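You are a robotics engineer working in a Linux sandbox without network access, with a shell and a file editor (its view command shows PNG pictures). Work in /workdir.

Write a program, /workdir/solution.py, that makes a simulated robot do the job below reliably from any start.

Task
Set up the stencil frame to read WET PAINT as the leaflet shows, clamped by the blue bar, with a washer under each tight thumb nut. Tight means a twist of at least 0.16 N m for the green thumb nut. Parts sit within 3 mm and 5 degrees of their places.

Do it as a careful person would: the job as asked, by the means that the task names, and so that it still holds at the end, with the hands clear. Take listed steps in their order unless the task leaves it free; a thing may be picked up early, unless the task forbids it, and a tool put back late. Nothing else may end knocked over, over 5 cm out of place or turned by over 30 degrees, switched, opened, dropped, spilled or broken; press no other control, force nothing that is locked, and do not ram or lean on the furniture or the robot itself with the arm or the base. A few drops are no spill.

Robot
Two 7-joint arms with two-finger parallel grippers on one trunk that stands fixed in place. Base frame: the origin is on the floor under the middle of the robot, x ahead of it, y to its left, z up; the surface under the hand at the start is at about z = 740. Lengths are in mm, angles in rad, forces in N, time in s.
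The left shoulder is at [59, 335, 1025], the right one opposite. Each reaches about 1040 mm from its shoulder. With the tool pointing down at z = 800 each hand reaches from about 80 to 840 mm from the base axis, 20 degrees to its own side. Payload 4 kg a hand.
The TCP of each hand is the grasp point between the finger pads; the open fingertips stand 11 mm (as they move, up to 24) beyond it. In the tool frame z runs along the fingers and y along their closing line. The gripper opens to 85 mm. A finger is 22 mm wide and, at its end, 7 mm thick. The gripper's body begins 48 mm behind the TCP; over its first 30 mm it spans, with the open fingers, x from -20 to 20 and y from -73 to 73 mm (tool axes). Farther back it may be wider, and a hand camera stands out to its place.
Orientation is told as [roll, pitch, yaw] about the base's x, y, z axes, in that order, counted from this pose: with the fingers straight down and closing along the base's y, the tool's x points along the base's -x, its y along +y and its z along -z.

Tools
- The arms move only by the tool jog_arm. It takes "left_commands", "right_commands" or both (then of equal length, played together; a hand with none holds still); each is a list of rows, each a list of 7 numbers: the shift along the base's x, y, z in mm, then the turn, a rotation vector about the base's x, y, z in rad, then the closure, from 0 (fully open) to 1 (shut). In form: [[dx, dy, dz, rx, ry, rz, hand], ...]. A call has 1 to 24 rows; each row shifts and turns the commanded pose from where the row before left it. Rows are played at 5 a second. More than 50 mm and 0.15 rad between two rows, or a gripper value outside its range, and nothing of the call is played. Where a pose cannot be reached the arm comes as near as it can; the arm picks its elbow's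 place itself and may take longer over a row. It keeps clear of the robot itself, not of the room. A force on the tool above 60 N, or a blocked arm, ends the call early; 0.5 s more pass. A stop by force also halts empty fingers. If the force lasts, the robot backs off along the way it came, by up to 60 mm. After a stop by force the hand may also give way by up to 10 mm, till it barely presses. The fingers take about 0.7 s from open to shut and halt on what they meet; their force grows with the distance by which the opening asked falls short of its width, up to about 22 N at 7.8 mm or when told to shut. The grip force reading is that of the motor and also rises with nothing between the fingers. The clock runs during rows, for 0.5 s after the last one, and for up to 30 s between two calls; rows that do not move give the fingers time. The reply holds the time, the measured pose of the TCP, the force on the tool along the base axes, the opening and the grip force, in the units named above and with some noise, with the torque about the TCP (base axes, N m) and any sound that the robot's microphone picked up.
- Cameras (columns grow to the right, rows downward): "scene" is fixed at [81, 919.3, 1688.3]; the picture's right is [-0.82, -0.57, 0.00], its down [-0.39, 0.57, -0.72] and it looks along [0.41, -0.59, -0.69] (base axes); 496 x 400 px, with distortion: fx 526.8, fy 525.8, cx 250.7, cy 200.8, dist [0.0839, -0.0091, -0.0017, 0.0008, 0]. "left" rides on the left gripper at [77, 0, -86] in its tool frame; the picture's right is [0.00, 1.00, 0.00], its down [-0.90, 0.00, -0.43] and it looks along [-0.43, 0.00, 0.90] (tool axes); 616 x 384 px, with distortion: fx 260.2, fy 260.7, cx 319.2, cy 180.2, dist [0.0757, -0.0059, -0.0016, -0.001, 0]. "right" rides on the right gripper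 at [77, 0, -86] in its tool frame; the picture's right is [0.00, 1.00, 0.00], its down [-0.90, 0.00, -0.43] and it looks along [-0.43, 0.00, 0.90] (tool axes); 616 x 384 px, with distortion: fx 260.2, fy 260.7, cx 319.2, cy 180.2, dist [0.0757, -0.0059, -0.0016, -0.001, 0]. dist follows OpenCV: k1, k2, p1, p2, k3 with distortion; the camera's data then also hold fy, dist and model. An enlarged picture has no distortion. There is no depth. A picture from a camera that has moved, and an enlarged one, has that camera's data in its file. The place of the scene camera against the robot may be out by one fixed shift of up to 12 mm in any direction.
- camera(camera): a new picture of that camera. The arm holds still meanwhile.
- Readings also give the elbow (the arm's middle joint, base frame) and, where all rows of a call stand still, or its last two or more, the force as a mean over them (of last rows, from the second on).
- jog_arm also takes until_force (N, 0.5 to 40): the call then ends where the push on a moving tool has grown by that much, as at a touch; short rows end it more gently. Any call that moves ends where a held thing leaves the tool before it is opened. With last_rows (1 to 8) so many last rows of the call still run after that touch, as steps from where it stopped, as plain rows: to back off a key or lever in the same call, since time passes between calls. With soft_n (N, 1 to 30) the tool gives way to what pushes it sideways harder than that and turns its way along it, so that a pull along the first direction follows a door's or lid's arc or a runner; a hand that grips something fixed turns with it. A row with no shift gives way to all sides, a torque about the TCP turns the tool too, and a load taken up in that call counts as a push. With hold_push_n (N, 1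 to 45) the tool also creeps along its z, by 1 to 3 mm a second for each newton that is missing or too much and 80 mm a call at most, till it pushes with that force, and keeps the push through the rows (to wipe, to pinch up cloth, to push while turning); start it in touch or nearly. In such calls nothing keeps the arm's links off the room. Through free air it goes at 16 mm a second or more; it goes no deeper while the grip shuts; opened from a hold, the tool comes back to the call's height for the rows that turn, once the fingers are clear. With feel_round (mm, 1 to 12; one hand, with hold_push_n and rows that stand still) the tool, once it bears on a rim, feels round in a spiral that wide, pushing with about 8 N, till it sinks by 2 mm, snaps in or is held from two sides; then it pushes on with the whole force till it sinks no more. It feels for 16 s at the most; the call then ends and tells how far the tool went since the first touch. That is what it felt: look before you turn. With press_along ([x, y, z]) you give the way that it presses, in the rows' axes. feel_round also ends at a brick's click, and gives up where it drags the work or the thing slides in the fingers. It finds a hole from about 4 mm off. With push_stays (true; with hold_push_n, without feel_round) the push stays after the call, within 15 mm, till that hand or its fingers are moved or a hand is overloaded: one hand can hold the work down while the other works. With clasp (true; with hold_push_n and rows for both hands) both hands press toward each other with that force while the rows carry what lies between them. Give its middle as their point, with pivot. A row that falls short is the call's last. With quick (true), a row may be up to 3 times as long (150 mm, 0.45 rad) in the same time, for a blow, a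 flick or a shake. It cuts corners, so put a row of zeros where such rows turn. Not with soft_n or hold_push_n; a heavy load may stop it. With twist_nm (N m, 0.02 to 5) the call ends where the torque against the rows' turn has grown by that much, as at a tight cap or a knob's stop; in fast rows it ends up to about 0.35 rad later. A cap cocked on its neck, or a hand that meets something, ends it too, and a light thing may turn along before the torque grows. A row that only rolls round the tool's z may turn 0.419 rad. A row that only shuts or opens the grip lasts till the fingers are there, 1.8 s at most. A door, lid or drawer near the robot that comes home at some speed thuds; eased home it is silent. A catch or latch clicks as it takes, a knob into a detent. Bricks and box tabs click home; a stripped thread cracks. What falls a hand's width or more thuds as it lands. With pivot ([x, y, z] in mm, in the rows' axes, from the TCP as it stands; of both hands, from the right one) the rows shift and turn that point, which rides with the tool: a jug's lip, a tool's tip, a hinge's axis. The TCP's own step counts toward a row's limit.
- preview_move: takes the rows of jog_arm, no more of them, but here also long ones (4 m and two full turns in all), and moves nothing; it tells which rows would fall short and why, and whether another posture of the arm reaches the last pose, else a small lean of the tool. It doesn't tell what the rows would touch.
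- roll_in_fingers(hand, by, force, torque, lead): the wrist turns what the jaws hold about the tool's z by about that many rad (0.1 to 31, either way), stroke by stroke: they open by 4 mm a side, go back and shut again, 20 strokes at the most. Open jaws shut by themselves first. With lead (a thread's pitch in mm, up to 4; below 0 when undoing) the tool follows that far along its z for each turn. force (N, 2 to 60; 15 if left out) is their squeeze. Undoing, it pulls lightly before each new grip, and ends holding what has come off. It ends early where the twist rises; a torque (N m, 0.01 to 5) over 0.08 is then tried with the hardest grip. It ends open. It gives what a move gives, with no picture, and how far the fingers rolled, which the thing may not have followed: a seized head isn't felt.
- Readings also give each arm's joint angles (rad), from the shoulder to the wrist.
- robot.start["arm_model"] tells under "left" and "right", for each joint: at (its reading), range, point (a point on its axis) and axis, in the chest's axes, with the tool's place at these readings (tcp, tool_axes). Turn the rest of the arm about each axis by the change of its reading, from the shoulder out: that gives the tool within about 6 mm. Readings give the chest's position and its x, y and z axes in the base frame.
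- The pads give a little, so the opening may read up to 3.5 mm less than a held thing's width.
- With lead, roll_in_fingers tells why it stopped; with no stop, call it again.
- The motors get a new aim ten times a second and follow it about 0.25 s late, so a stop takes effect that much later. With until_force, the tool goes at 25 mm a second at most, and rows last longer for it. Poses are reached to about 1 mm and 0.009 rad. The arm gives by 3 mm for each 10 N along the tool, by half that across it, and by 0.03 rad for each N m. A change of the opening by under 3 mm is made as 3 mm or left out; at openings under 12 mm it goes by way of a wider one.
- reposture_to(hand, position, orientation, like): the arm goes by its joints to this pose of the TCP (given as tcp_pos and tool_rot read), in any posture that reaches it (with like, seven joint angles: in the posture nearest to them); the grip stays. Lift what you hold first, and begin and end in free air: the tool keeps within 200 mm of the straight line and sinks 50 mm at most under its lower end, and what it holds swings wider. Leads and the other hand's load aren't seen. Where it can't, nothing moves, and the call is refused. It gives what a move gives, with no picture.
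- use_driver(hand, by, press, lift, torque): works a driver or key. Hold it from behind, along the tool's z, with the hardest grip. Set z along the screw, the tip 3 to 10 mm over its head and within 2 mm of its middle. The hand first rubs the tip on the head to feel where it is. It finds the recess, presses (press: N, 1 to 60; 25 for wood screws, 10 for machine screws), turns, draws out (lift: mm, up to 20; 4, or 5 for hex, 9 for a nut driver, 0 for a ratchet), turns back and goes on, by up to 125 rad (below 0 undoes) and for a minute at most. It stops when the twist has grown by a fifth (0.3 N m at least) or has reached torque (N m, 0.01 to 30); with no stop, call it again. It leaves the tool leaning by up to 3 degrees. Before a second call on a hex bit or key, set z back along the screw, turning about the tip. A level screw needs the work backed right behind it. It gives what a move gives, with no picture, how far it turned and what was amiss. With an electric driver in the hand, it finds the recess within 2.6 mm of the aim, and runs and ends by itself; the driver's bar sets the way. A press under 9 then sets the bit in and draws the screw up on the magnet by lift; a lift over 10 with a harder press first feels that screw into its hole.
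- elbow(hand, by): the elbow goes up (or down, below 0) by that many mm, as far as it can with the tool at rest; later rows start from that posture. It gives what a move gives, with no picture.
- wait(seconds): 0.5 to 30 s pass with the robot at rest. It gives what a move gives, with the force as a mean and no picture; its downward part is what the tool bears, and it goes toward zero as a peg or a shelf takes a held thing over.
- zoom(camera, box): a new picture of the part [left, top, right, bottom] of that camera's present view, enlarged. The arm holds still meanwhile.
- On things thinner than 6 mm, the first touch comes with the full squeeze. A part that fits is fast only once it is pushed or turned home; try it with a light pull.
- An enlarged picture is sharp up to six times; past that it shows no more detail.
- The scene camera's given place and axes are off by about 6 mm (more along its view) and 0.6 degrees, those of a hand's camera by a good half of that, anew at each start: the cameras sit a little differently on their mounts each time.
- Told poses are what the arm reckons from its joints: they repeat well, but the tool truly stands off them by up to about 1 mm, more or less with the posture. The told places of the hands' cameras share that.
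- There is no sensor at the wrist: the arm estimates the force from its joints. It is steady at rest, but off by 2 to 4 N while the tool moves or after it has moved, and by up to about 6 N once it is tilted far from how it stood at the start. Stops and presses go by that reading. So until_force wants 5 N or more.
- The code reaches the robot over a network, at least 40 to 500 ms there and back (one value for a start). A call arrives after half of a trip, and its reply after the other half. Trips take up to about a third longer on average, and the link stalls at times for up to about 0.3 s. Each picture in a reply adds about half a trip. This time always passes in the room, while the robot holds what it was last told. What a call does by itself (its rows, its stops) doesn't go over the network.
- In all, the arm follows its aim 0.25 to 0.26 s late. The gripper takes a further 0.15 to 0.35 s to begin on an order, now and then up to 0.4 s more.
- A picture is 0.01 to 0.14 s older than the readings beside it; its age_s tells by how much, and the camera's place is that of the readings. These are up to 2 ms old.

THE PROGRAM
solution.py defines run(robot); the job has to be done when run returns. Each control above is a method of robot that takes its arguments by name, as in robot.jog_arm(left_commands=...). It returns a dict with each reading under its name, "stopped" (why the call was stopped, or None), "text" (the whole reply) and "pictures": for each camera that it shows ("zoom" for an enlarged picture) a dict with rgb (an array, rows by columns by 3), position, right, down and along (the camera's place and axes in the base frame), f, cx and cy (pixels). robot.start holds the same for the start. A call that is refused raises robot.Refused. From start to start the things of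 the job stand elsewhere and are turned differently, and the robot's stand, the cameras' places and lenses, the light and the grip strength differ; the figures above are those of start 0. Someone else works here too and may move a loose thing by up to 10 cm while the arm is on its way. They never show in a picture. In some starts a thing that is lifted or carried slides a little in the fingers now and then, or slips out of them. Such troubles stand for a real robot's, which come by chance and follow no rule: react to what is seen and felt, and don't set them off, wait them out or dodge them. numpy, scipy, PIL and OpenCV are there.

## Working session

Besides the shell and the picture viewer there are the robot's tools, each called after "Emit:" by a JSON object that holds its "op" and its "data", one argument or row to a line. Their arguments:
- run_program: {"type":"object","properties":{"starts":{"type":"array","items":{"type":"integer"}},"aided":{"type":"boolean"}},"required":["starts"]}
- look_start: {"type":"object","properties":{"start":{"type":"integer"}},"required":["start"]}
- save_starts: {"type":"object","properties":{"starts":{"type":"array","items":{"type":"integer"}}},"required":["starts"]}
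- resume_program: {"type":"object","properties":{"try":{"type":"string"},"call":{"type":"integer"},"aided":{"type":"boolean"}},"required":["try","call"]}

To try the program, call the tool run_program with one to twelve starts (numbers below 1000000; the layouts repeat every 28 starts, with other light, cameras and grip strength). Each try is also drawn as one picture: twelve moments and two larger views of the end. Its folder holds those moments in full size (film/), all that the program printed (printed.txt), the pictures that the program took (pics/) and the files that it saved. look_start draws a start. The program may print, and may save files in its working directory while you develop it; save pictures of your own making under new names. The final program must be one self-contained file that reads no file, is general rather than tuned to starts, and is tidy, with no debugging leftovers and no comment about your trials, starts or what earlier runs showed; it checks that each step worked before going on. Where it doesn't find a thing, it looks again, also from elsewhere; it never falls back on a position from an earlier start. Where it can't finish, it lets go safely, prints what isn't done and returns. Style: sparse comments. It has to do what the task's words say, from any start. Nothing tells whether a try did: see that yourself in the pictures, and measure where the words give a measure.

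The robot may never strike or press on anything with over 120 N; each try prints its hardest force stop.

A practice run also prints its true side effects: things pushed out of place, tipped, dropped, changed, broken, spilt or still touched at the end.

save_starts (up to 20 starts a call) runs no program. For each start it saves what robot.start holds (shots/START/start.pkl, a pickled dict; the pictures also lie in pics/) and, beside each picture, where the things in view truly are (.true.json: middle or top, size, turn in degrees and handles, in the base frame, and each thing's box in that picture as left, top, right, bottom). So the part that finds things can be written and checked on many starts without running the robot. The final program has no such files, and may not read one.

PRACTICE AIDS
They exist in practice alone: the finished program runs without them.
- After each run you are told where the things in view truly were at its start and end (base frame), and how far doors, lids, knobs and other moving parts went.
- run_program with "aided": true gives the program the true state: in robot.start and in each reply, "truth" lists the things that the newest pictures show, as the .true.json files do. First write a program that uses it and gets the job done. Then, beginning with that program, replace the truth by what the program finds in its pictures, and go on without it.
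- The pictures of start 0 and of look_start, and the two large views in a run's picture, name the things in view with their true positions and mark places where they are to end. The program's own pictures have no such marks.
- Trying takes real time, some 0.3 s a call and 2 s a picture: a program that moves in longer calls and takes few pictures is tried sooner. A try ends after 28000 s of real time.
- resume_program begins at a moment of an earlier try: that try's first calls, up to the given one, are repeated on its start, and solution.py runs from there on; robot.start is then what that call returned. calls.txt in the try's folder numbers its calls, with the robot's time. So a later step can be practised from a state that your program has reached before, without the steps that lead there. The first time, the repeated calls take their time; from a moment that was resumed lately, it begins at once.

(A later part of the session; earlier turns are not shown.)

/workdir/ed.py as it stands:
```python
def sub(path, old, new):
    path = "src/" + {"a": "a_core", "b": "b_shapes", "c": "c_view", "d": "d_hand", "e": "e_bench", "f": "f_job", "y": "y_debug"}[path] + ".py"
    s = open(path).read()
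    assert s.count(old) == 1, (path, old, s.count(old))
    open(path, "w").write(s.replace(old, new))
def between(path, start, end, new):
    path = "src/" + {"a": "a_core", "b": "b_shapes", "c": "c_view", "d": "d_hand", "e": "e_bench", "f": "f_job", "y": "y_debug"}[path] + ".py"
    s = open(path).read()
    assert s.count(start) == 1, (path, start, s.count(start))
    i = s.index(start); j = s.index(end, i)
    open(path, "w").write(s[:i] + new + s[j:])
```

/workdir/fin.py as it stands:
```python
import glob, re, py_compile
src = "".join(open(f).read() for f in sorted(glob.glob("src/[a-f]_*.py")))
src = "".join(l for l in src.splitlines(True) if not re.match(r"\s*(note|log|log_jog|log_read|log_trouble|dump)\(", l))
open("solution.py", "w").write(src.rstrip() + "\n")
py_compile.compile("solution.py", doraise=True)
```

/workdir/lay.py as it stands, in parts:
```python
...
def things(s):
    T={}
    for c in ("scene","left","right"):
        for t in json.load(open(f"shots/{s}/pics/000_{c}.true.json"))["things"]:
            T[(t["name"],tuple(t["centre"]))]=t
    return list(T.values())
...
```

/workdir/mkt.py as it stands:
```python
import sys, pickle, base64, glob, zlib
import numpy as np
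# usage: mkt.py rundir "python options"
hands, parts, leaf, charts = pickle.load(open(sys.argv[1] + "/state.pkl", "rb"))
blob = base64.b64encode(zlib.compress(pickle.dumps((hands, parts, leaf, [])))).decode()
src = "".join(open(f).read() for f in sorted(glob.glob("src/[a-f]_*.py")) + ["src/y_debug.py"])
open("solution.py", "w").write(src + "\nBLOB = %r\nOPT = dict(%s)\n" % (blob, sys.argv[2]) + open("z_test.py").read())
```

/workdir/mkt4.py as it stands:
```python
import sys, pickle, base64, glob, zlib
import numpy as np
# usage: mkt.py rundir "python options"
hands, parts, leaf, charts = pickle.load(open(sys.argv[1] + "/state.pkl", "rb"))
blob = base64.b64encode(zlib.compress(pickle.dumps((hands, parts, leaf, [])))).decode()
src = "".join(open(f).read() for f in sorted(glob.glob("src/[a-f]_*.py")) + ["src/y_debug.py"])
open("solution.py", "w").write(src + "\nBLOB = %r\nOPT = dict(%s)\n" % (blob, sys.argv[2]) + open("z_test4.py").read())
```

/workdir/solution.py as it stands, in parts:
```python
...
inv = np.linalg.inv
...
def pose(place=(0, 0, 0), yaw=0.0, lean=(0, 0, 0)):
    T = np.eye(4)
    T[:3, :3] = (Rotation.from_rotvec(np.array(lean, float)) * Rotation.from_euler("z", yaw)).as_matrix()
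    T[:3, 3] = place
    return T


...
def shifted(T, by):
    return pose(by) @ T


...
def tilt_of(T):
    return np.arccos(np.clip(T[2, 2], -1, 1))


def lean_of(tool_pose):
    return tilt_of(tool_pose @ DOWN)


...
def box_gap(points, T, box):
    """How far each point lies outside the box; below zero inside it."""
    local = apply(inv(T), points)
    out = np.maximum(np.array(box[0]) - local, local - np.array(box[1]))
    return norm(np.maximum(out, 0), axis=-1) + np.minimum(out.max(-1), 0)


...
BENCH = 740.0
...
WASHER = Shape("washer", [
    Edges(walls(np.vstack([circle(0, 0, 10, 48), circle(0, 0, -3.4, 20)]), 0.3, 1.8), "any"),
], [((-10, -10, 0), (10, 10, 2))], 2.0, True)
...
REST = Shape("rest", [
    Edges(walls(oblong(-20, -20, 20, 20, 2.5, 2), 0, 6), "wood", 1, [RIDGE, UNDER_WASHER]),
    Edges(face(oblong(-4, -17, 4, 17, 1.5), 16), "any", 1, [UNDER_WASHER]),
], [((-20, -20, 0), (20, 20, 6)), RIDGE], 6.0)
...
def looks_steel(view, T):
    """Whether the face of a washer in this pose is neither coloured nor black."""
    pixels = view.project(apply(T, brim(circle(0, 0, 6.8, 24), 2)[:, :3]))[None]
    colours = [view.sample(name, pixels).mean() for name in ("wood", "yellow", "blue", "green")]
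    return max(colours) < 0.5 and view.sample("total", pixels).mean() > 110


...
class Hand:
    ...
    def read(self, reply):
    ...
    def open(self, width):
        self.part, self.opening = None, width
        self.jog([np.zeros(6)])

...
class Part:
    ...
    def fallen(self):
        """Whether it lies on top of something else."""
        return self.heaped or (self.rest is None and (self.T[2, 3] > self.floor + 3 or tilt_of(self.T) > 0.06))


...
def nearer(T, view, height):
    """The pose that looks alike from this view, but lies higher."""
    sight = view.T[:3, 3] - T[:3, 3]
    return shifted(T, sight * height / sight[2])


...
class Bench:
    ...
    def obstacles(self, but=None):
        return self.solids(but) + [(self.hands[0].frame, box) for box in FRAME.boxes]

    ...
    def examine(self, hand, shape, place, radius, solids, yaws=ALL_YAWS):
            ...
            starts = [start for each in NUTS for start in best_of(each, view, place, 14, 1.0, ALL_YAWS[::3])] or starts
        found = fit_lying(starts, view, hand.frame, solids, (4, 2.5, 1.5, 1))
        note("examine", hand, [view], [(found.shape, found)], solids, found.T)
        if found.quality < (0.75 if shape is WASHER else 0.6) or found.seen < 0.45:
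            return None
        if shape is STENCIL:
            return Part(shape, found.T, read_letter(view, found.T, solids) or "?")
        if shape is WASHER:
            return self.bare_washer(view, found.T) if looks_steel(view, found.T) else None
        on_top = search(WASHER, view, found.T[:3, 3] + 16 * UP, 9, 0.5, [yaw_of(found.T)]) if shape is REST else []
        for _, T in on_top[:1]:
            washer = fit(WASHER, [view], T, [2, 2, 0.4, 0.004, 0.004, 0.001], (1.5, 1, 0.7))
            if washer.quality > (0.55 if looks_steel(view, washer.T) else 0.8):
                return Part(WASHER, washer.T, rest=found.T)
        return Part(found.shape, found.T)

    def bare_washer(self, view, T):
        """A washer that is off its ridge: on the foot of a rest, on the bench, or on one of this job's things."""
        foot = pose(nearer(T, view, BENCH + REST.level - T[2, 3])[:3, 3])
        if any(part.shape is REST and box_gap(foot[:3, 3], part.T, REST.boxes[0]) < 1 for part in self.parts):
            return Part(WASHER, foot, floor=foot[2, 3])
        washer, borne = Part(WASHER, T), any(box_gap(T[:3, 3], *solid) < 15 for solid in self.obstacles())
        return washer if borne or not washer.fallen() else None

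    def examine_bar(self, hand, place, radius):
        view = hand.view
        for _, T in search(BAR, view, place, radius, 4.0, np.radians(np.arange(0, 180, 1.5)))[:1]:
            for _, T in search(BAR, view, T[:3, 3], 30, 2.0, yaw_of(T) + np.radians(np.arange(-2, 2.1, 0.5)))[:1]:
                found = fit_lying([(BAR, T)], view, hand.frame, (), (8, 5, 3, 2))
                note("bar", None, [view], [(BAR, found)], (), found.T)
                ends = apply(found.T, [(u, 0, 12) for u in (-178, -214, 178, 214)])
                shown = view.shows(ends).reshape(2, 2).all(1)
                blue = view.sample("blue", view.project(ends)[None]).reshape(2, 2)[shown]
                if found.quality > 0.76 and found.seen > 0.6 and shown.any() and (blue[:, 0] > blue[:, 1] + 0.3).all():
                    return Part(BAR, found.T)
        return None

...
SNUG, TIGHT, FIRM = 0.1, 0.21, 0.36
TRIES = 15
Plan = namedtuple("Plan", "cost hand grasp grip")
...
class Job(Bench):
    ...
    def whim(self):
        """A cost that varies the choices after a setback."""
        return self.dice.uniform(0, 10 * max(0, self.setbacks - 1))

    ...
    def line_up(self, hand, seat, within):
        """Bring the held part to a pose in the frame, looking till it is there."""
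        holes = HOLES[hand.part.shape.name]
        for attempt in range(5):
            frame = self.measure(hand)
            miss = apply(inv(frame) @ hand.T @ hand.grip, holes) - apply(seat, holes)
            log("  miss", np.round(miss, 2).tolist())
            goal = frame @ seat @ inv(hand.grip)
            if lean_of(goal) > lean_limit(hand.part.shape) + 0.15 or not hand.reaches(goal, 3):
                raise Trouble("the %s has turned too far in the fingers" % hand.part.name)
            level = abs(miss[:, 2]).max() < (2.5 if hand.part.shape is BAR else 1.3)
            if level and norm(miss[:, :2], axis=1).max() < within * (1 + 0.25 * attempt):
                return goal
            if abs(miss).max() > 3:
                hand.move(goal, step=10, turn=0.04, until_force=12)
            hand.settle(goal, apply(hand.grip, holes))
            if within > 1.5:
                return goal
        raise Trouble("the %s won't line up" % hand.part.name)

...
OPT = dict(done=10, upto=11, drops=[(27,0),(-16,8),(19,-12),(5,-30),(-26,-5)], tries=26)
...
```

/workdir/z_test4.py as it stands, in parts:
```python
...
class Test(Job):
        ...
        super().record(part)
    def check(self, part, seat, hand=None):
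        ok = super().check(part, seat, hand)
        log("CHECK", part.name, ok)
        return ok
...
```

```bash
cd /workdir && python - <<'E'
from ed import *
sub("f", '''            goal = frame @ seat @ inv(hand.grip)
            if lean_of(goal)''', '''            goal = frame @ seat @ inv(hand.grip)
            if hand.part.kind == "bare washer" and tilt_of(hand.T @ hand.grip) < 0.22:  # it goes on a little aslant
                goal = shifted(hand.T, (frame @ seat - hand.T @ hand.grip)[:3, 3])
            if lean_of(goal)''')
sub("e", "return self.bare_washer(view, found.T) if looks_steel(view, found.T) else None", "return self.bare_washer(view, found) if looks_steel(view, found.T) else None")
between("e", "    def bare_washer(self, view, T):", "    def examine_bar", '''    def bare_washer(self, view, found):
        """A washer that is off its ridge: on the foot of a rest, on the bench, or on one of this job's things."""
        foot = pose(nearer(found.T, view, BENCH + REST.level - found.T[2, 3])[:3, 3])
        if any(part.shape is REST and box_gap(foot[:3, 3], part.T, REST.boxes[0]) < 1 for part in self.parts):
            return Part(WASHER, foot, floor=foot[2, 3])
        washer = Part(WASHER, found.T)
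        borne = any(box_gap(found.T[:3, 3], *solid) < 15 for solid in self.obstacles())
        return washer if not washer.fallen() or (borne and found.quality > 0.85) else None

''')
E
python - <<'E'
s = open("/workdir/z_test4.py").read()
s = s.replace('''    def check(self, part, seat, hand=None):
        ok = super().check(part, seat, hand)''', '''    def check(self, part, seat, hand=None):
        ok = super().check(part, seat, hand)
        if ok and OPT.get("again"): self.drops = list(OPT.pop("again"))''')
open("/workdir/z_test4.py", "w").write(s)
E
python mkt4.py runs/060_start59 "done=10, upto=12, drops=[], again=[(-17,4)], tries=15" && python -m py_compile solution.py
```

```text
(no output)
```

Emit:
{"op": "resume_program", "data": {
  "try": "runs/059_start59",
  "call": 393
}}

```text
start 59: the program ran to its end; ended at 1050 s after 306 calls; force stops 0; side effects: none; picture: runs/066_start59/film.png
truly, at the start (base frame, mm): stencil frame middle [613.0, 160.0, 761.0], turned -90.0 degrees; letter stencil middle [739.0, 23.0, 748.0], turned -90.0 degrees; letter stencil middle [730.0, 292.0, 748.0], turned -84.0 degrees; letter stencil middle [598.0, -190.0, 748.0], turned 37.0 degrees; blank stencil middle [729.0, 163.0, 748.0], turned -106.0 degrees; letter stencil middle [685.0, 523.0, 748.0], turned -95.0 degrees; letter stencil middle [748.0, -66.0, 748.0], turned -93.0 degrees; letter stencil middle [741.0, 230.0, 748.0], turned -87.0 degrees; letter stencil middle [769.0, 387.0, 748.0], turned 51.0 degrees; letter stencil middle [719.0, 90.0, 748.0], turned -105.0 degrees; blue clamp bar middle [508.0, 174.0, 746.0], turned -98.0 degrees; steel washer middle [649.0, 465.0, 757.0], turned 90.0 degrees; steel washer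 middle [725.0, -132.0, 757.0], turned 99.0 degrees; green thumb nut middle [593.0, 465.0, 748.0], turned -179.0 degrees; green thumb nut middle [639.0, -114.0, 748.0], turned 4.0 degrees; orange end disc middle [570.0, -290.0, 745.0], turned 90.0 degrees
truly, at the end (base frame, mm): stencil frame middle [613.0, 160.0, 761.0], turned -90.0 degrees; letter stencil middle [613.0, 308.0, 759.0], turned -90.0 degrees; letter stencil middle [613.0, 271.0, 759.0], turned -90.0 degrees; letter stencil middle [613.0, 12.0, 759.0], turned -91.0 degrees; blank stencil middle [612.0, 197.0, 759.0], turned -90.0 degrees; letter stencil middle [613.0, 160.0, 759.0], turned -91.0 degrees; letter stencil middle [613.0, 123.0, 759.0], turned -90.0 degrees; letter stencil middle [613.0, 86.0, 759.0], turned -90.0 degrees; letter stencil middle [613.0, 49.0, 759.0], turned -91.0 degrees; letter stencil middle [613.0, 234.0, 759.0], turned -90.0 degrees; blue clamp bar middle [631.0, 160.0, 759.0], turned 90.0 degrees; steel washer middle [630.0, 350.0, 766.0], turned -128.0 degrees; steel washer middle [631.0, -31.0, 766.0], turned 136.0 degrees; green thumb nut middle [593.0, 465.0, 748.0], turned -179.0 degrees; green thumb nut middle [639.0, -114.0, 748.0], turned 4.0 degrees; orange end disc middle [570.0, -290.0, 745.0], turned 90.0 degrees
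TROUBLE Trouble the washer isn't as it was
TROUBLE Trouble the fingers came down on something beside the washer
TROUBLE Trouble the fingers missed the washer
TROUBLE Trouble the fingers missed the washer
TROUBLE DROPPED washer -17 4 (-17, 4)
TROUBLE Trouble the washer has left the fingers
TROUBLE Trouble the left arm can't reach the pose
TROUBLE Trouble the fingers missed the washer
```

```bash
cd /workdir && grep -v "steep\|examine . rest q0.[0-5]\|RECORD\|washer q0.00" runs/066_start59/log.txt | cut -c1-140
```

```text
PLAN washer (649.4 464.8 755.9 | 0.08 0.04 89.83) (3, 'left', '(0.0 0.0 20.6 | 0.00 0.00 90.00)')
  #1 examine l rest q0.86 s1.00 (648.6 463.9 740.7 | -0.12 0.59 89.74)
TROUBLE Trouble the washer isn't as it was
  #3 examine l rest q0.76 s1.00 (648.0 464.3 740.3 | 0.22 -0.28 89.84)
  #4 examine l washer q1.00 s1.00 (640.2 480.7 740.0 | -0.04 -0.06 0.00)
PLAN washer (641.7 480.1 746.0 | 0.00 0.00 0.00) None
DRAG [4.2862638e-15 7.0000000e+01 0.0000000e+00] left (641.7 480.1 772.0 | 0.00 0.00 157.23)
  #5 examine l washer q0.87 s1.00 (639.4 480.9 740.2 | -0.12 -0.10 0.00)
  touch 2.210502733999533 0.9539392014169457
  dragged 1.3105027339995559 1.7549928774784245
  #6 examine l rest q0.82 s1.00 (648.7 464.1 740.3 | 0.07 0.07 -90.22)
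  #7 examine l washer q0.94 s1.00 (641.2 492.5 742.0 | 23.21 18.32 0.00)
PLAN washer (641.2 492.5 742.0 | 23.21 18.32 0.00) (170, 'left', '(-3.2 11.9 23.1 | -55.34 -14.83 105.00)')
  #8 confirm l washer q0.91 s0.84 (641.4 492.5 742.3 | 37.96 21.94 -1.58)
TROUBLE Trouble the fingers came down on something beside the washer
  #9 examine l rest q1.00 s1.00 (649.4 464.5 740.6 | -0.21 0.31 89.64)
  #10 examine l washer q0.97 s1.00 (642.1 493.5 738.8 | -26.88 -0.34 -0.00)
PLAN washer (642.1 493.5 738.8 | -26.88 -0.34 -0.00) (140, 'left', '(3.2 -11.9 23.1 | 55.34 14.83 -75.00)')
  #11 confirm l washer q1.00 s1.00 (641.7 492.7 744.1 | -31.02 0.67 -0.25)
  sunk (-0.8 0.5 1.1 | 0.01 -0.26 0.01) 3.318132004607412
  pressed (-0.3 -0.8 1.5 | 0.19 0.27 0.03) 3.312099032335839
STOP stopped in row 1 (left hand): the held thing left the tool; the commanded pose is now the measured one
  pick (-0.3 -0.3 1.5 | 0.19 0.27 0.03) 0.0
TROUBLE Trouble the fingers missed the washer
  #12 examine l rest q0.83 s1.00 (647.7 458.2 740.3 | -0.26 0.13 96.59)
  #13 examine l washer q1.00 s1.00 (636.3 483.4 740.0 | -0.03 0.04 -0.00)
PLAN washer (636.3 483.4 740.0 | -0.03 0.04 -0.00) None
DRAG [-23.29371406  86.93332437   0.        ] left (636.3 483.4 766.0 | 0.00 0.00 -110.66)
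  #14 examine l washer q1.00 s1.00 (636.1 483.5 741.9 | -13.82 2.90 0.00)
  touch 5.67617812504659 2.6551836094703507
  dragged 5.076178125046567 2.340939982143925
  #19 examine l rest q0.83 s1.00 (648.0 458.0 740.0 | -0.64 0.45 96.78)
  #20 examine l washer q0.99 s1.00 (636.2 484.3 741.9 | -20.79 -0.54 0.00)
PLAN washer (636.2 484.3 741.9 | -20.79 -0.54 0.00) (138, 'left', '(6.2 -10.7 23.1 | 49.62 28.65 -60.00)')
  #21 confirm l washer q1.00 s0.85 (636.5 485.8 745.1 | -30.84 -4.27 0.62)
  sunk (-0.1 0.8 1.2 | 0.44 0.09 -0.15) 2.9
  pressed (-1.0 -0.5 1.2 | -0.29 -0.31 0.15) 2.817800560721074
  pick (-0.9 -0.5 1.0 | -0.29 -0.26 0.14) 0.0
TROUBLE Trouble the fingers missed the washer
  #22 examine l rest q0.82 s1.00 (649.0 456.7 740.3 | -0.22 -0.04 97.97)
  #23 examine l washer q1.00 s1.00 (635.7 480.5 739.7 | 0.07 -0.01 0.00)
PLAN washer (635.7 480.5 739.7 | 0.07 -0.01 0.00) None
DRAG [-18.11733316  67.61480784   0.        ] left (635.7 480.5 765.7 | 0.00 0.00 -99.46)
  #24 examine l washer q1.00 s1.00 (635.3 480.8 743.0 | -17.74 3.66 0.00)
  touch 5.952830308243506 1.9026297590440446
  dragged 5.75283030824346 1.5362291495737217
  #28 examine l rest q0.83 s1.00 (649.1 456.1 740.0 | -0.59 0.37 98.41)
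  #29 examine l washer q1.00 s1.00 (635.2 479.9 741.3 | -17.65 8.21 -0.00)
PLAN washer (635.2 479.9 741.3 | -17.65 8.21 -0.00) (167, 'left', '(-0.0 -12.4 23.1 | 57.30 -0.00 -90.00)')
  #30 confirm l washer q1.00 s1.00 (635.5 481.5 743.1 | -31.85 -4.06 2.89)
  sunk (-0.7 0.2 1.8 | 0.11 0.26 -0.12) 2.315167380558045
  pressed (-0.6 -0.2 0.5 | -0.30 -0.27 0.12) 1.2206555615733703
  pick (-0.5 -0.2 0.7 | -0.35 -0.27 0.22) 18.5
  #31 frame l frame q0.94 s0.63 (0.3 0.3 0.1 | -0.02 0.14 -0.00)
  #32 grip l washer q0.94 s0.75 (-1.6 0.4 -0.5 | 0.00 2.60 0.12)
  miss [[-1.1, -1.17, -2.15]]
  #33 frame l frame q1.00 s0.58 (0.1 0.0 -0.2 | 0.01 0.16 0.01)
  #34 grip l washer q0.92 s0.76 (-2.1 -0.5 3.9 | -0.02 -4.57 -0.34)
  miss [[0.39, 0.49, -3.77]]
  #35 frame l frame q1.00 s0.58 (-0.0 0.1 -0.3 | 0.02 0.20 0.00)
  #36 grip l washer q0.96 s0.76 (0.6 -0.0 0.1 | -0.01 -1.94 -0.29)
  miss [[0.16, -0.5, 0.48]]
  #37 frame l frame q1.00 s0.51 (0.1 -0.2 -0.3 | -0.00 0.20 0.02)
  #38 grip l washer q0.96 s0.75 (1.7 0.2 -0.5 | -0.00 -4.46 -0.03)
  down [[0.8, -0.25, 2.66]]
  #39 frame l frame q0.95 s0.80 (-0.3 0.0 -0.3 | 0.04 0.16 -0.00)
  #40 seated l washer q0.91 s0.65 (0.1 -0.1 -0.1 | -0.01 0.05 0.00)
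  sits [[-0.06, -0.17, -0.14]]
CHECK washer True
PLAN washer (725.9 -132.0 756.1 | -0.02 0.07 -80.86) (6, 'right', '(0.0 0.0 20.6 | 0.00 0.00 -90.00)')
  #41 examine r rest q0.98 s0.99 (725.7 -132.6 740.7 | -0.07 0.62 -80.89)
  pick (-0.1 -0.3 -0.6 | -0.20 0.40 0.20) 20.0
TROUBLE DROPPED washer -17 4 (-17, 4)
HELD washer width 0.0 of 20.0 at [ 727.2 -114.7  766.1] before [ 727.4 -114.7  766.2] None
TROUBLE Trouble the washer has left the fingers
  #43 examine r rest q0.91 s1.00 (725.3 -132.5 740.5 | -0.34 0.20 -80.98)
  #45 examine r washer q1.00 s1.00 (726.9 -116.3 740.0 | 0.01 0.02 -0.00)
PLAN washer (727.1 -116.3 746.0 | 0.00 0.00 0.00) None
DRAG [12.94095226 48.29629131  0.        ] right (727.1 -116.3 772.0 | 0.00 0.00 -170.92)
  #46 examine r washer q0.81 s1.00 (724.1 -116.7 740.5 | -0.05 0.21 -0.00)
  touch 1.8311369686964554 4.06201920231798
  dragged 1.0311369686965008 3.5818989377144628
  #47 examine r rest q0.88 s1.00 (725.8 -132.5 740.5 | 0.11 0.32 -81.06)
  #48 examine r washer q1.00 s1.00 (726.6 -116.4 739.9 | 0.01 0.00 -0.00)
PLAN washer (727.0 -115.5 746.0 | 0.00 0.00 0.00) None
DRAG [25.         43.30127019  0.        ] right (727.0 -115.5 772.0 | 0.00 0.00 -170.85)
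  #49 examine r washer q0.84 s1.00 (724.0 -115.6 740.4 | -0.04 0.21 -0.00)
  touch 1.661170307325051 3.2140317359976396
  dragged 0.8611703073250965 2.4779023386727737
  #50 examine r rest q0.90 s1.00 (725.9 -132.2 740.5 | 0.12 0.47 98.85)
  #51 examine r washer q1.00 s1.00 (726.2 -115.9 740.0 | 0.02 0.00 -0.00)
PLAN washer (726.9 -115.1 746.0 | 0.00 0.00 0.00) None
DRAG [25.         43.30127019  0.        ] right (726.9 -115.1 772.0 | 0.00 0.00 -170.82)
  #52 examine r washer q0.84 s1.00 (724.3 -115.4 740.5 | -0.05 0.22 -0.00)
  touch 1.7234708677851813 2.5179356624028344
  dragged 1.323470867785204 3.2863353450309964
  #53 examine r rest q0.77 s1.00 (726.7 -131.9 740.3 | 0.34 0.14 98.86)
  #54 examine r washer q1.00 s1.00 (728.1 -113.7 740.0 | 0.01 0.01 -0.00)
PLAN washer (728.8 -113.0 746.0 | 0.00 0.00 0.00) None
DRAG [12.94095226 48.29629131  0.        ] right (728.8 -113.0 772.0 | 0.00 0.00 -159.24)
  #55 examine r washer q0.82 s1.00 (726.2 -114.0 740.5 | -0.04 0.14 -0.00)
  touch 1.298448212464109 3.879432948254165
  dragged 1.0984482124640635 2.5553864678361276
  #56 examine r stencil q0.19 s1.00 (735.1 -389.1 740.4 | -0.70 0.00 174.79)
  #57 examine r rest q0.84 s1.00 (727.0 -132.0 740.5 | 0.28 0.32 98.80)
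  #58 examine r washer q0.72 s1.00 (735.5 -274.7 782.9 | 2.87 0.05 -0.00)
  #59 examine r washer q1.00 s1.00 (727.6 -103.9 739.8 | 0.01 0.06 0.00)
PLAN washer (727.6 -103.9 739.8 | 0.01 0.06 0.00) (176, 'left', '(0.0 12.4 23.1 | -57.30 0.00 90.00)')
DRAG [-15.          25.98076211   0.        ] right (727.6 -103.9 765.8 | 0.00 0.00 -158.52)
  #60 examine r washer q1.00 s1.00 (728.0 -103.8 743.1 | -27.02 -4.09 0.00)
  touch 3.101500048342018 3.163858403911275
  dragged 3.30150004834195 3.8288379438153295
  #61 examine r rest q0.87 s1.00 (727.2 -132.4 740.5 | 0.34 0.09 98.75)
  #62 examine r washer q0.71 s1.00 (733.4 -276.5 782.1 | 2.76 0.39 -0.00)
  #63 examine r washer q1.00 s1.00 (728.3 -103.5 739.7 | 0.01 -0.02 -0.00)
PLAN washer (728.3 -103.5 739.7 | 0.01 -0.02 -0.00) (160, 'left', '(0.0 12.4 23.1 | -57.30 0.00 90.00)')
DRAG [1.8369702e-15 3.0000000e+01 0.0000000e+00] right (723.8 -105.1 765.2 | 3.75 -10.83 -158.50)
  #64 examine r washer q0.83 s0.79 (727.4 -103.1 739.7 | -0.04 0.04 -0.00)
  touch -0.42781972841692095 2.5258661880630173
  dragged -2.1278197284169664 7.697402159170326
  #65 examine r stencil q0.20 s1.00 (736.0 -389.4 740.3 | -0.55 -0.06 177.30)
  #66 examine r rest q0.91 s1.00 (727.6 -132.4 740.5 | 0.34 0.28 98.66)
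  #67 examine r washer q1.00 s1.00 (732.7 -88.2 739.6 | -0.03 0.00 -0.00)
PLAN washer (732.7 -88.2 739.6 | -0.03 0.00 -0.00) (88, 'left', '(0.0 12.4 23.1 | -57.30 0.00 90.00)')
  #68 examine l washer q0.94 s1.00 (732.3 -88.8 739.3 | 0.07 0.01 -0.00)
  sunk (-0.0 -0.9 0.1 | 0.18 0.18 -0.21) 4.1340053217188775
  pressed (-0.1 -0.5 0.1 | -0.20 0.18 0.06) 4.659399102888698
  pick (0.4 0.2 0.4 | -0.20 -0.10 0.06) 18.7
TROUBLE Trouble the left arm can't reach the pose
SET bare washer (550.0 -113.7 763.1 | -57.30 -0.04 90.04) 0.013969640594575228
  #70 examine l rest q0.86 s1.00 (728.4 -132.0 739.6 | -0.36 -0.34 98.96)
  #71 examine l washer q1.00 s1.00 (552.3 -124.7 739.6 | -0.00 0.06 -0.00)
PLAN washer (552.3 -124.7 739.6 | -0.00 0.06 -0.00) (29, 'left', '(-11.9 -3.2 23.1 | 14.83 -55.34 -165.00)')
  #72 examine l washer q1.00 s1.00 (552.5 -124.1 739.5 | -0.01 0.01 -0.00)
  sunk (0.5 0.3 1.0 | -0.10 0.02 0.07) 3.3256578296631782
  pressed (0.1 -0.1 0.1 | -0.01 0.13 0.01) 5.481788029466299
  pick (1.6 -0.6 -0.5 | 0.11 0.25 -0.17) 0.0
TROUBLE Trouble the fingers missed the washer
  #74 examine l rest q0.86 s1.00 (727.4 -132.3 740.0 | 0.23 -0.57 -81.00)
  #75 examine l washer q0.94 s1.00 (548.9 -125.0 739.5 | 0.17 0.02 0.00)
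PLAN washer (548.9 -125.0 739.5 | 0.17 0.02 0.00) (27, 'left', '(-12.4 0.0 23.1 | -0.00 -57.30 180.00)')
  #76 examine l washer q1.00 s1.00 (550.0 -124.1 739.5 | -0.00 -0.05 0.00)
  sunk (0.1 0.1 0.0 | 0.08 0.35 -0.05) 1.8330302779823362
  pressed (0.4 0.1 0.2 | 0.01 -0.05 -0.26) 2.3853720883753127
  pick (0.0 -0.9 0.2 | 0.21 0.12 -0.20) 18.7
  #77 frame l frame q1.00 s0.45 (-0.5 -0.3 -0.0 | 0.02 -0.10 0.03)
  #78 grip l washer q1.00 s0.75 (0.3 -0.1 -0.5 | 0.00 0.16 0.18)
  miss [[0.9, -0.39, -0.19]]
  #79 frame l frame q1.00 s0.42 (-0.1 0.3 -0.1 | 0.01 -0.09 0.01)
  #80 grip l washer q0.98 s0.76 (-0.7 -0.6 2.2 | -0.02 -4.11 -0.36)
  miss [[-0.79, 0.78, -1.75]]
  #81 frame l frame q1.00 s0.43 (0.0 0.0 -0.0 | 0.01 -0.07 -0.01)
  #82 grip l washer q0.98 s0.76 (1.7 -0.1 0.2 | -0.03 -6.16 -0.46)
  miss [[0.02, -0.55, 1.19]]
  #83 frame l frame q1.00 s0.39 (-0.1 -0.0 -0.1 | 0.02 -0.13 0.01)
  #84 grip l washer q1.00 s0.76 (0.5 -0.0 -0.1 | -0.01 -2.04 -0.36)
  down [[0.28, -0.47, 1.75]]
  #85 frame l frame q1.00 s0.51 (0.1 -0.0 -0.1 | 0.01 -0.09 -0.00)
  #86 seated l washer q0.95 s0.63 (-0.4 -0.3 -0.3 | 0.00 0.55 0.00)
  sits [[0.5, -0.23, -0.27]]
CHECK washer True
```

```bash
cd /workdir && python - <<'E'
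from ed import *
sub("f", "TRIES = 15", "TRIES = 24")
sub("f", "10 * max(0, self.setbacks - 1))", "10 * np.clip(self.setbacks - 1, 0, 3))")
E
cp -r src src_bak10; python fin.py && python unused.py; awk 'length>120' solution.py; diff sol_059.py solution.py; cp solution.py sol_067.py
```

```text
once: ['numpy']
search {'score'}
536a537,543
> def looks_steel(view, T):
>     """Whether the face of a washer in this pose is neither coloured nor black."""
>     pixels = view.project(apply(T, brim(circle(0, 0, 6.8, 24), 2)[:, :3]))[None]
>     colours = [view.sample(name, pixels).mean() for name in ("wood", "yellow", "blue", "green")]
>     return max(colours) < 0.5 and view.sample("total", pixels).mean() > 110
> 
> 
738,739c745,746
<     def __init__(self, shape, T, key=None, rest=None, heaped=False):
<         self.shape, self.T, self.rest, self.heaped = shape, T, rest, heaped
---
>     def __init__(self, shape, T, key=None, rest=None, floor=BENCH, heaped=False):
>         self.shape, self.T, self.rest, self.floor, self.heaped = shape, T, rest, floor, heaped
753c760
<         return self.heaped or (self.rest is None and (self.T[2, 3] > BENCH + 3 or tilt_of(self.T) > 0.06))
---
>         return self.heaped or (self.rest is None and (self.T[2, 3] > self.floor + 3 or tilt_of(self.T) > 0.06))
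976a984,985
>         if shape is WASHER:
>             return self.bare_washer(view, found) if looks_steel(view, found.T) else None
980c989
<             if washer.quality > 0.55:
---
>             if washer.quality > (0.55 if looks_steel(view, washer.T) else 0.8):
983a993,1001
>     def bare_washer(self, view, found):
>         """A washer that is off its ridge: on the foot of a rest, on the bench, or on one of this job's things."""
>         foot = pose(nearer(found.T, view, BENCH + REST.level - found.T[2, 3])[:3, 3])
>         if any(part.shape is REST and box_gap(foot[:3, 3], part.T, REST.boxes[0]) < 1 for part in self.parts):
>             return Part(WASHER, foot, floor=foot[2, 3])
>         washer = Part(WASHER, found.T)
>         borne = any(box_gap(found.T[:3, 3], *solid) < 15 for solid in self.obstacles())
>         return washer if not washer.fallen() or (borne and found.quality > 0.85) else None
> 
1099,1101c1117,1119
< # swings: the tool's leans about the closing line, the best first. The fingertips ride up over a washer on a bare
< # top, so that is taken with the corners of a steeply leaning hand.
< Handling = namedtuple("Handling", "width opening pinch beyond floor yaws swings")
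---
> # swings: the tool's leans about the closing line, the best first; room: the gap wanted round the fingers.
> # The fingertips ride up over a washer on a bare top, so that is taken with the corners of a steeply leaning hand.
> Handling = namedtuple("Handling", "width opening pinch beyond floor yaws swings room", defaults=(4.0,))
1107c1125
<     "bare washer": Handling(19.0, 27.0, (0, 0, 0), 9.4, 1.0, ALL_YAWS[::3], (HIGH_SWING,)),
---
>     "bare washer": Handling(19.0, 27.0, (0, 0, 0), 9.4, 1.0, ALL_YAWS[::3], (HIGH_SWING,), 20.0),
1119c1137
< TRIES = 10
---
> TRIES = 24
1184c1202
<         return self.dice.uniform(0, 10 * max(0, self.setbacks - 1))
---
>         return self.dice.uniform(0, 10 * np.clip(self.setbacks - 1, 0, 3))
1214c1232
<             room = min([box_gap(apply(T, points), *solid).min() for solid in near], default=9)
---
>             room = min([box_gap(apply(T, points), *solid).min() for solid in near], default=how.room)
1217c1235
<             base += max(0, 20 - headroom) + 7 * max(0, 4 - room)
---
>             base += max(0, 20 - headroom) + 7 * max(0, how.room - room)
1254c1272
<         part.shape, part.T, part.rest = now.shape, now.T, now.rest
---
>         part.shape, part.T, part.rest, part.floor = now.shape, now.T, now.rest, now.floor
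1268a1287
>             hand.move(raised(goal, -1))
1313a1333,1338
> 
>         def cramp(aside):
>             tips = apply(T, finger_points(0)) + aside
>             return norm(aside) + 4 * max(0, 5 - min(box_gap(tips, *solid).min() for solid in self.obstacles()))
> 
>         T = shifted(T, min(grid(np.arange(-8, 9, 2), np.arange(-8, 9, 2), [0]), key=cramp))
1316c1341,1343
<             hand.jog([np.r_[shift / count, 0, 0, 0]] * count)
---
>             # A washer needs a push to follow; one on the foot of a rest would then take the rest along.
>             firm = part.shape is WASHER and apply(hand.T, finger_points(0))[:, 2].min() < BENCH + 4.5
>             hand.jog([np.r_[shift / count, 0, 0, 0]] * count, **({"hold_push_n": 7} if firm else {}))
1444a1472,1473
>             if hand.part.kind == "bare washer" and tilt_of(hand.T @ hand.grip) < 0.22:  # it goes on a little aslant
>                 goal = shifted(hand.T, (frame @ seat - hand.T @ hand.grip)[:3, 3])
1611c1640
<         if not self.loose(key):
---
>         if not self.loose(key) or (key == "washer" and key in self.missing()):  # the far washer is hard to take
1613,1617c1642,1644
<         goal, options = self.hands[0].frame @ seat, []
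<         for part in self.loose(key):
<             plan = self.plan(part, seat)
<             options.append(((plan.cost if plan else 400) + apart(part.T, goal) / 10 - 300 * part.fallen(), plan, part))
<         _, plan, part = cheapest(options)
---
>         goal = self.hands[0].frame @ seat
>         part = min(self.loose(key), key=lambda each: apart(each.T, goal) - 1000 * each.fallen())
>         plan = self.plan(part, seat)
```

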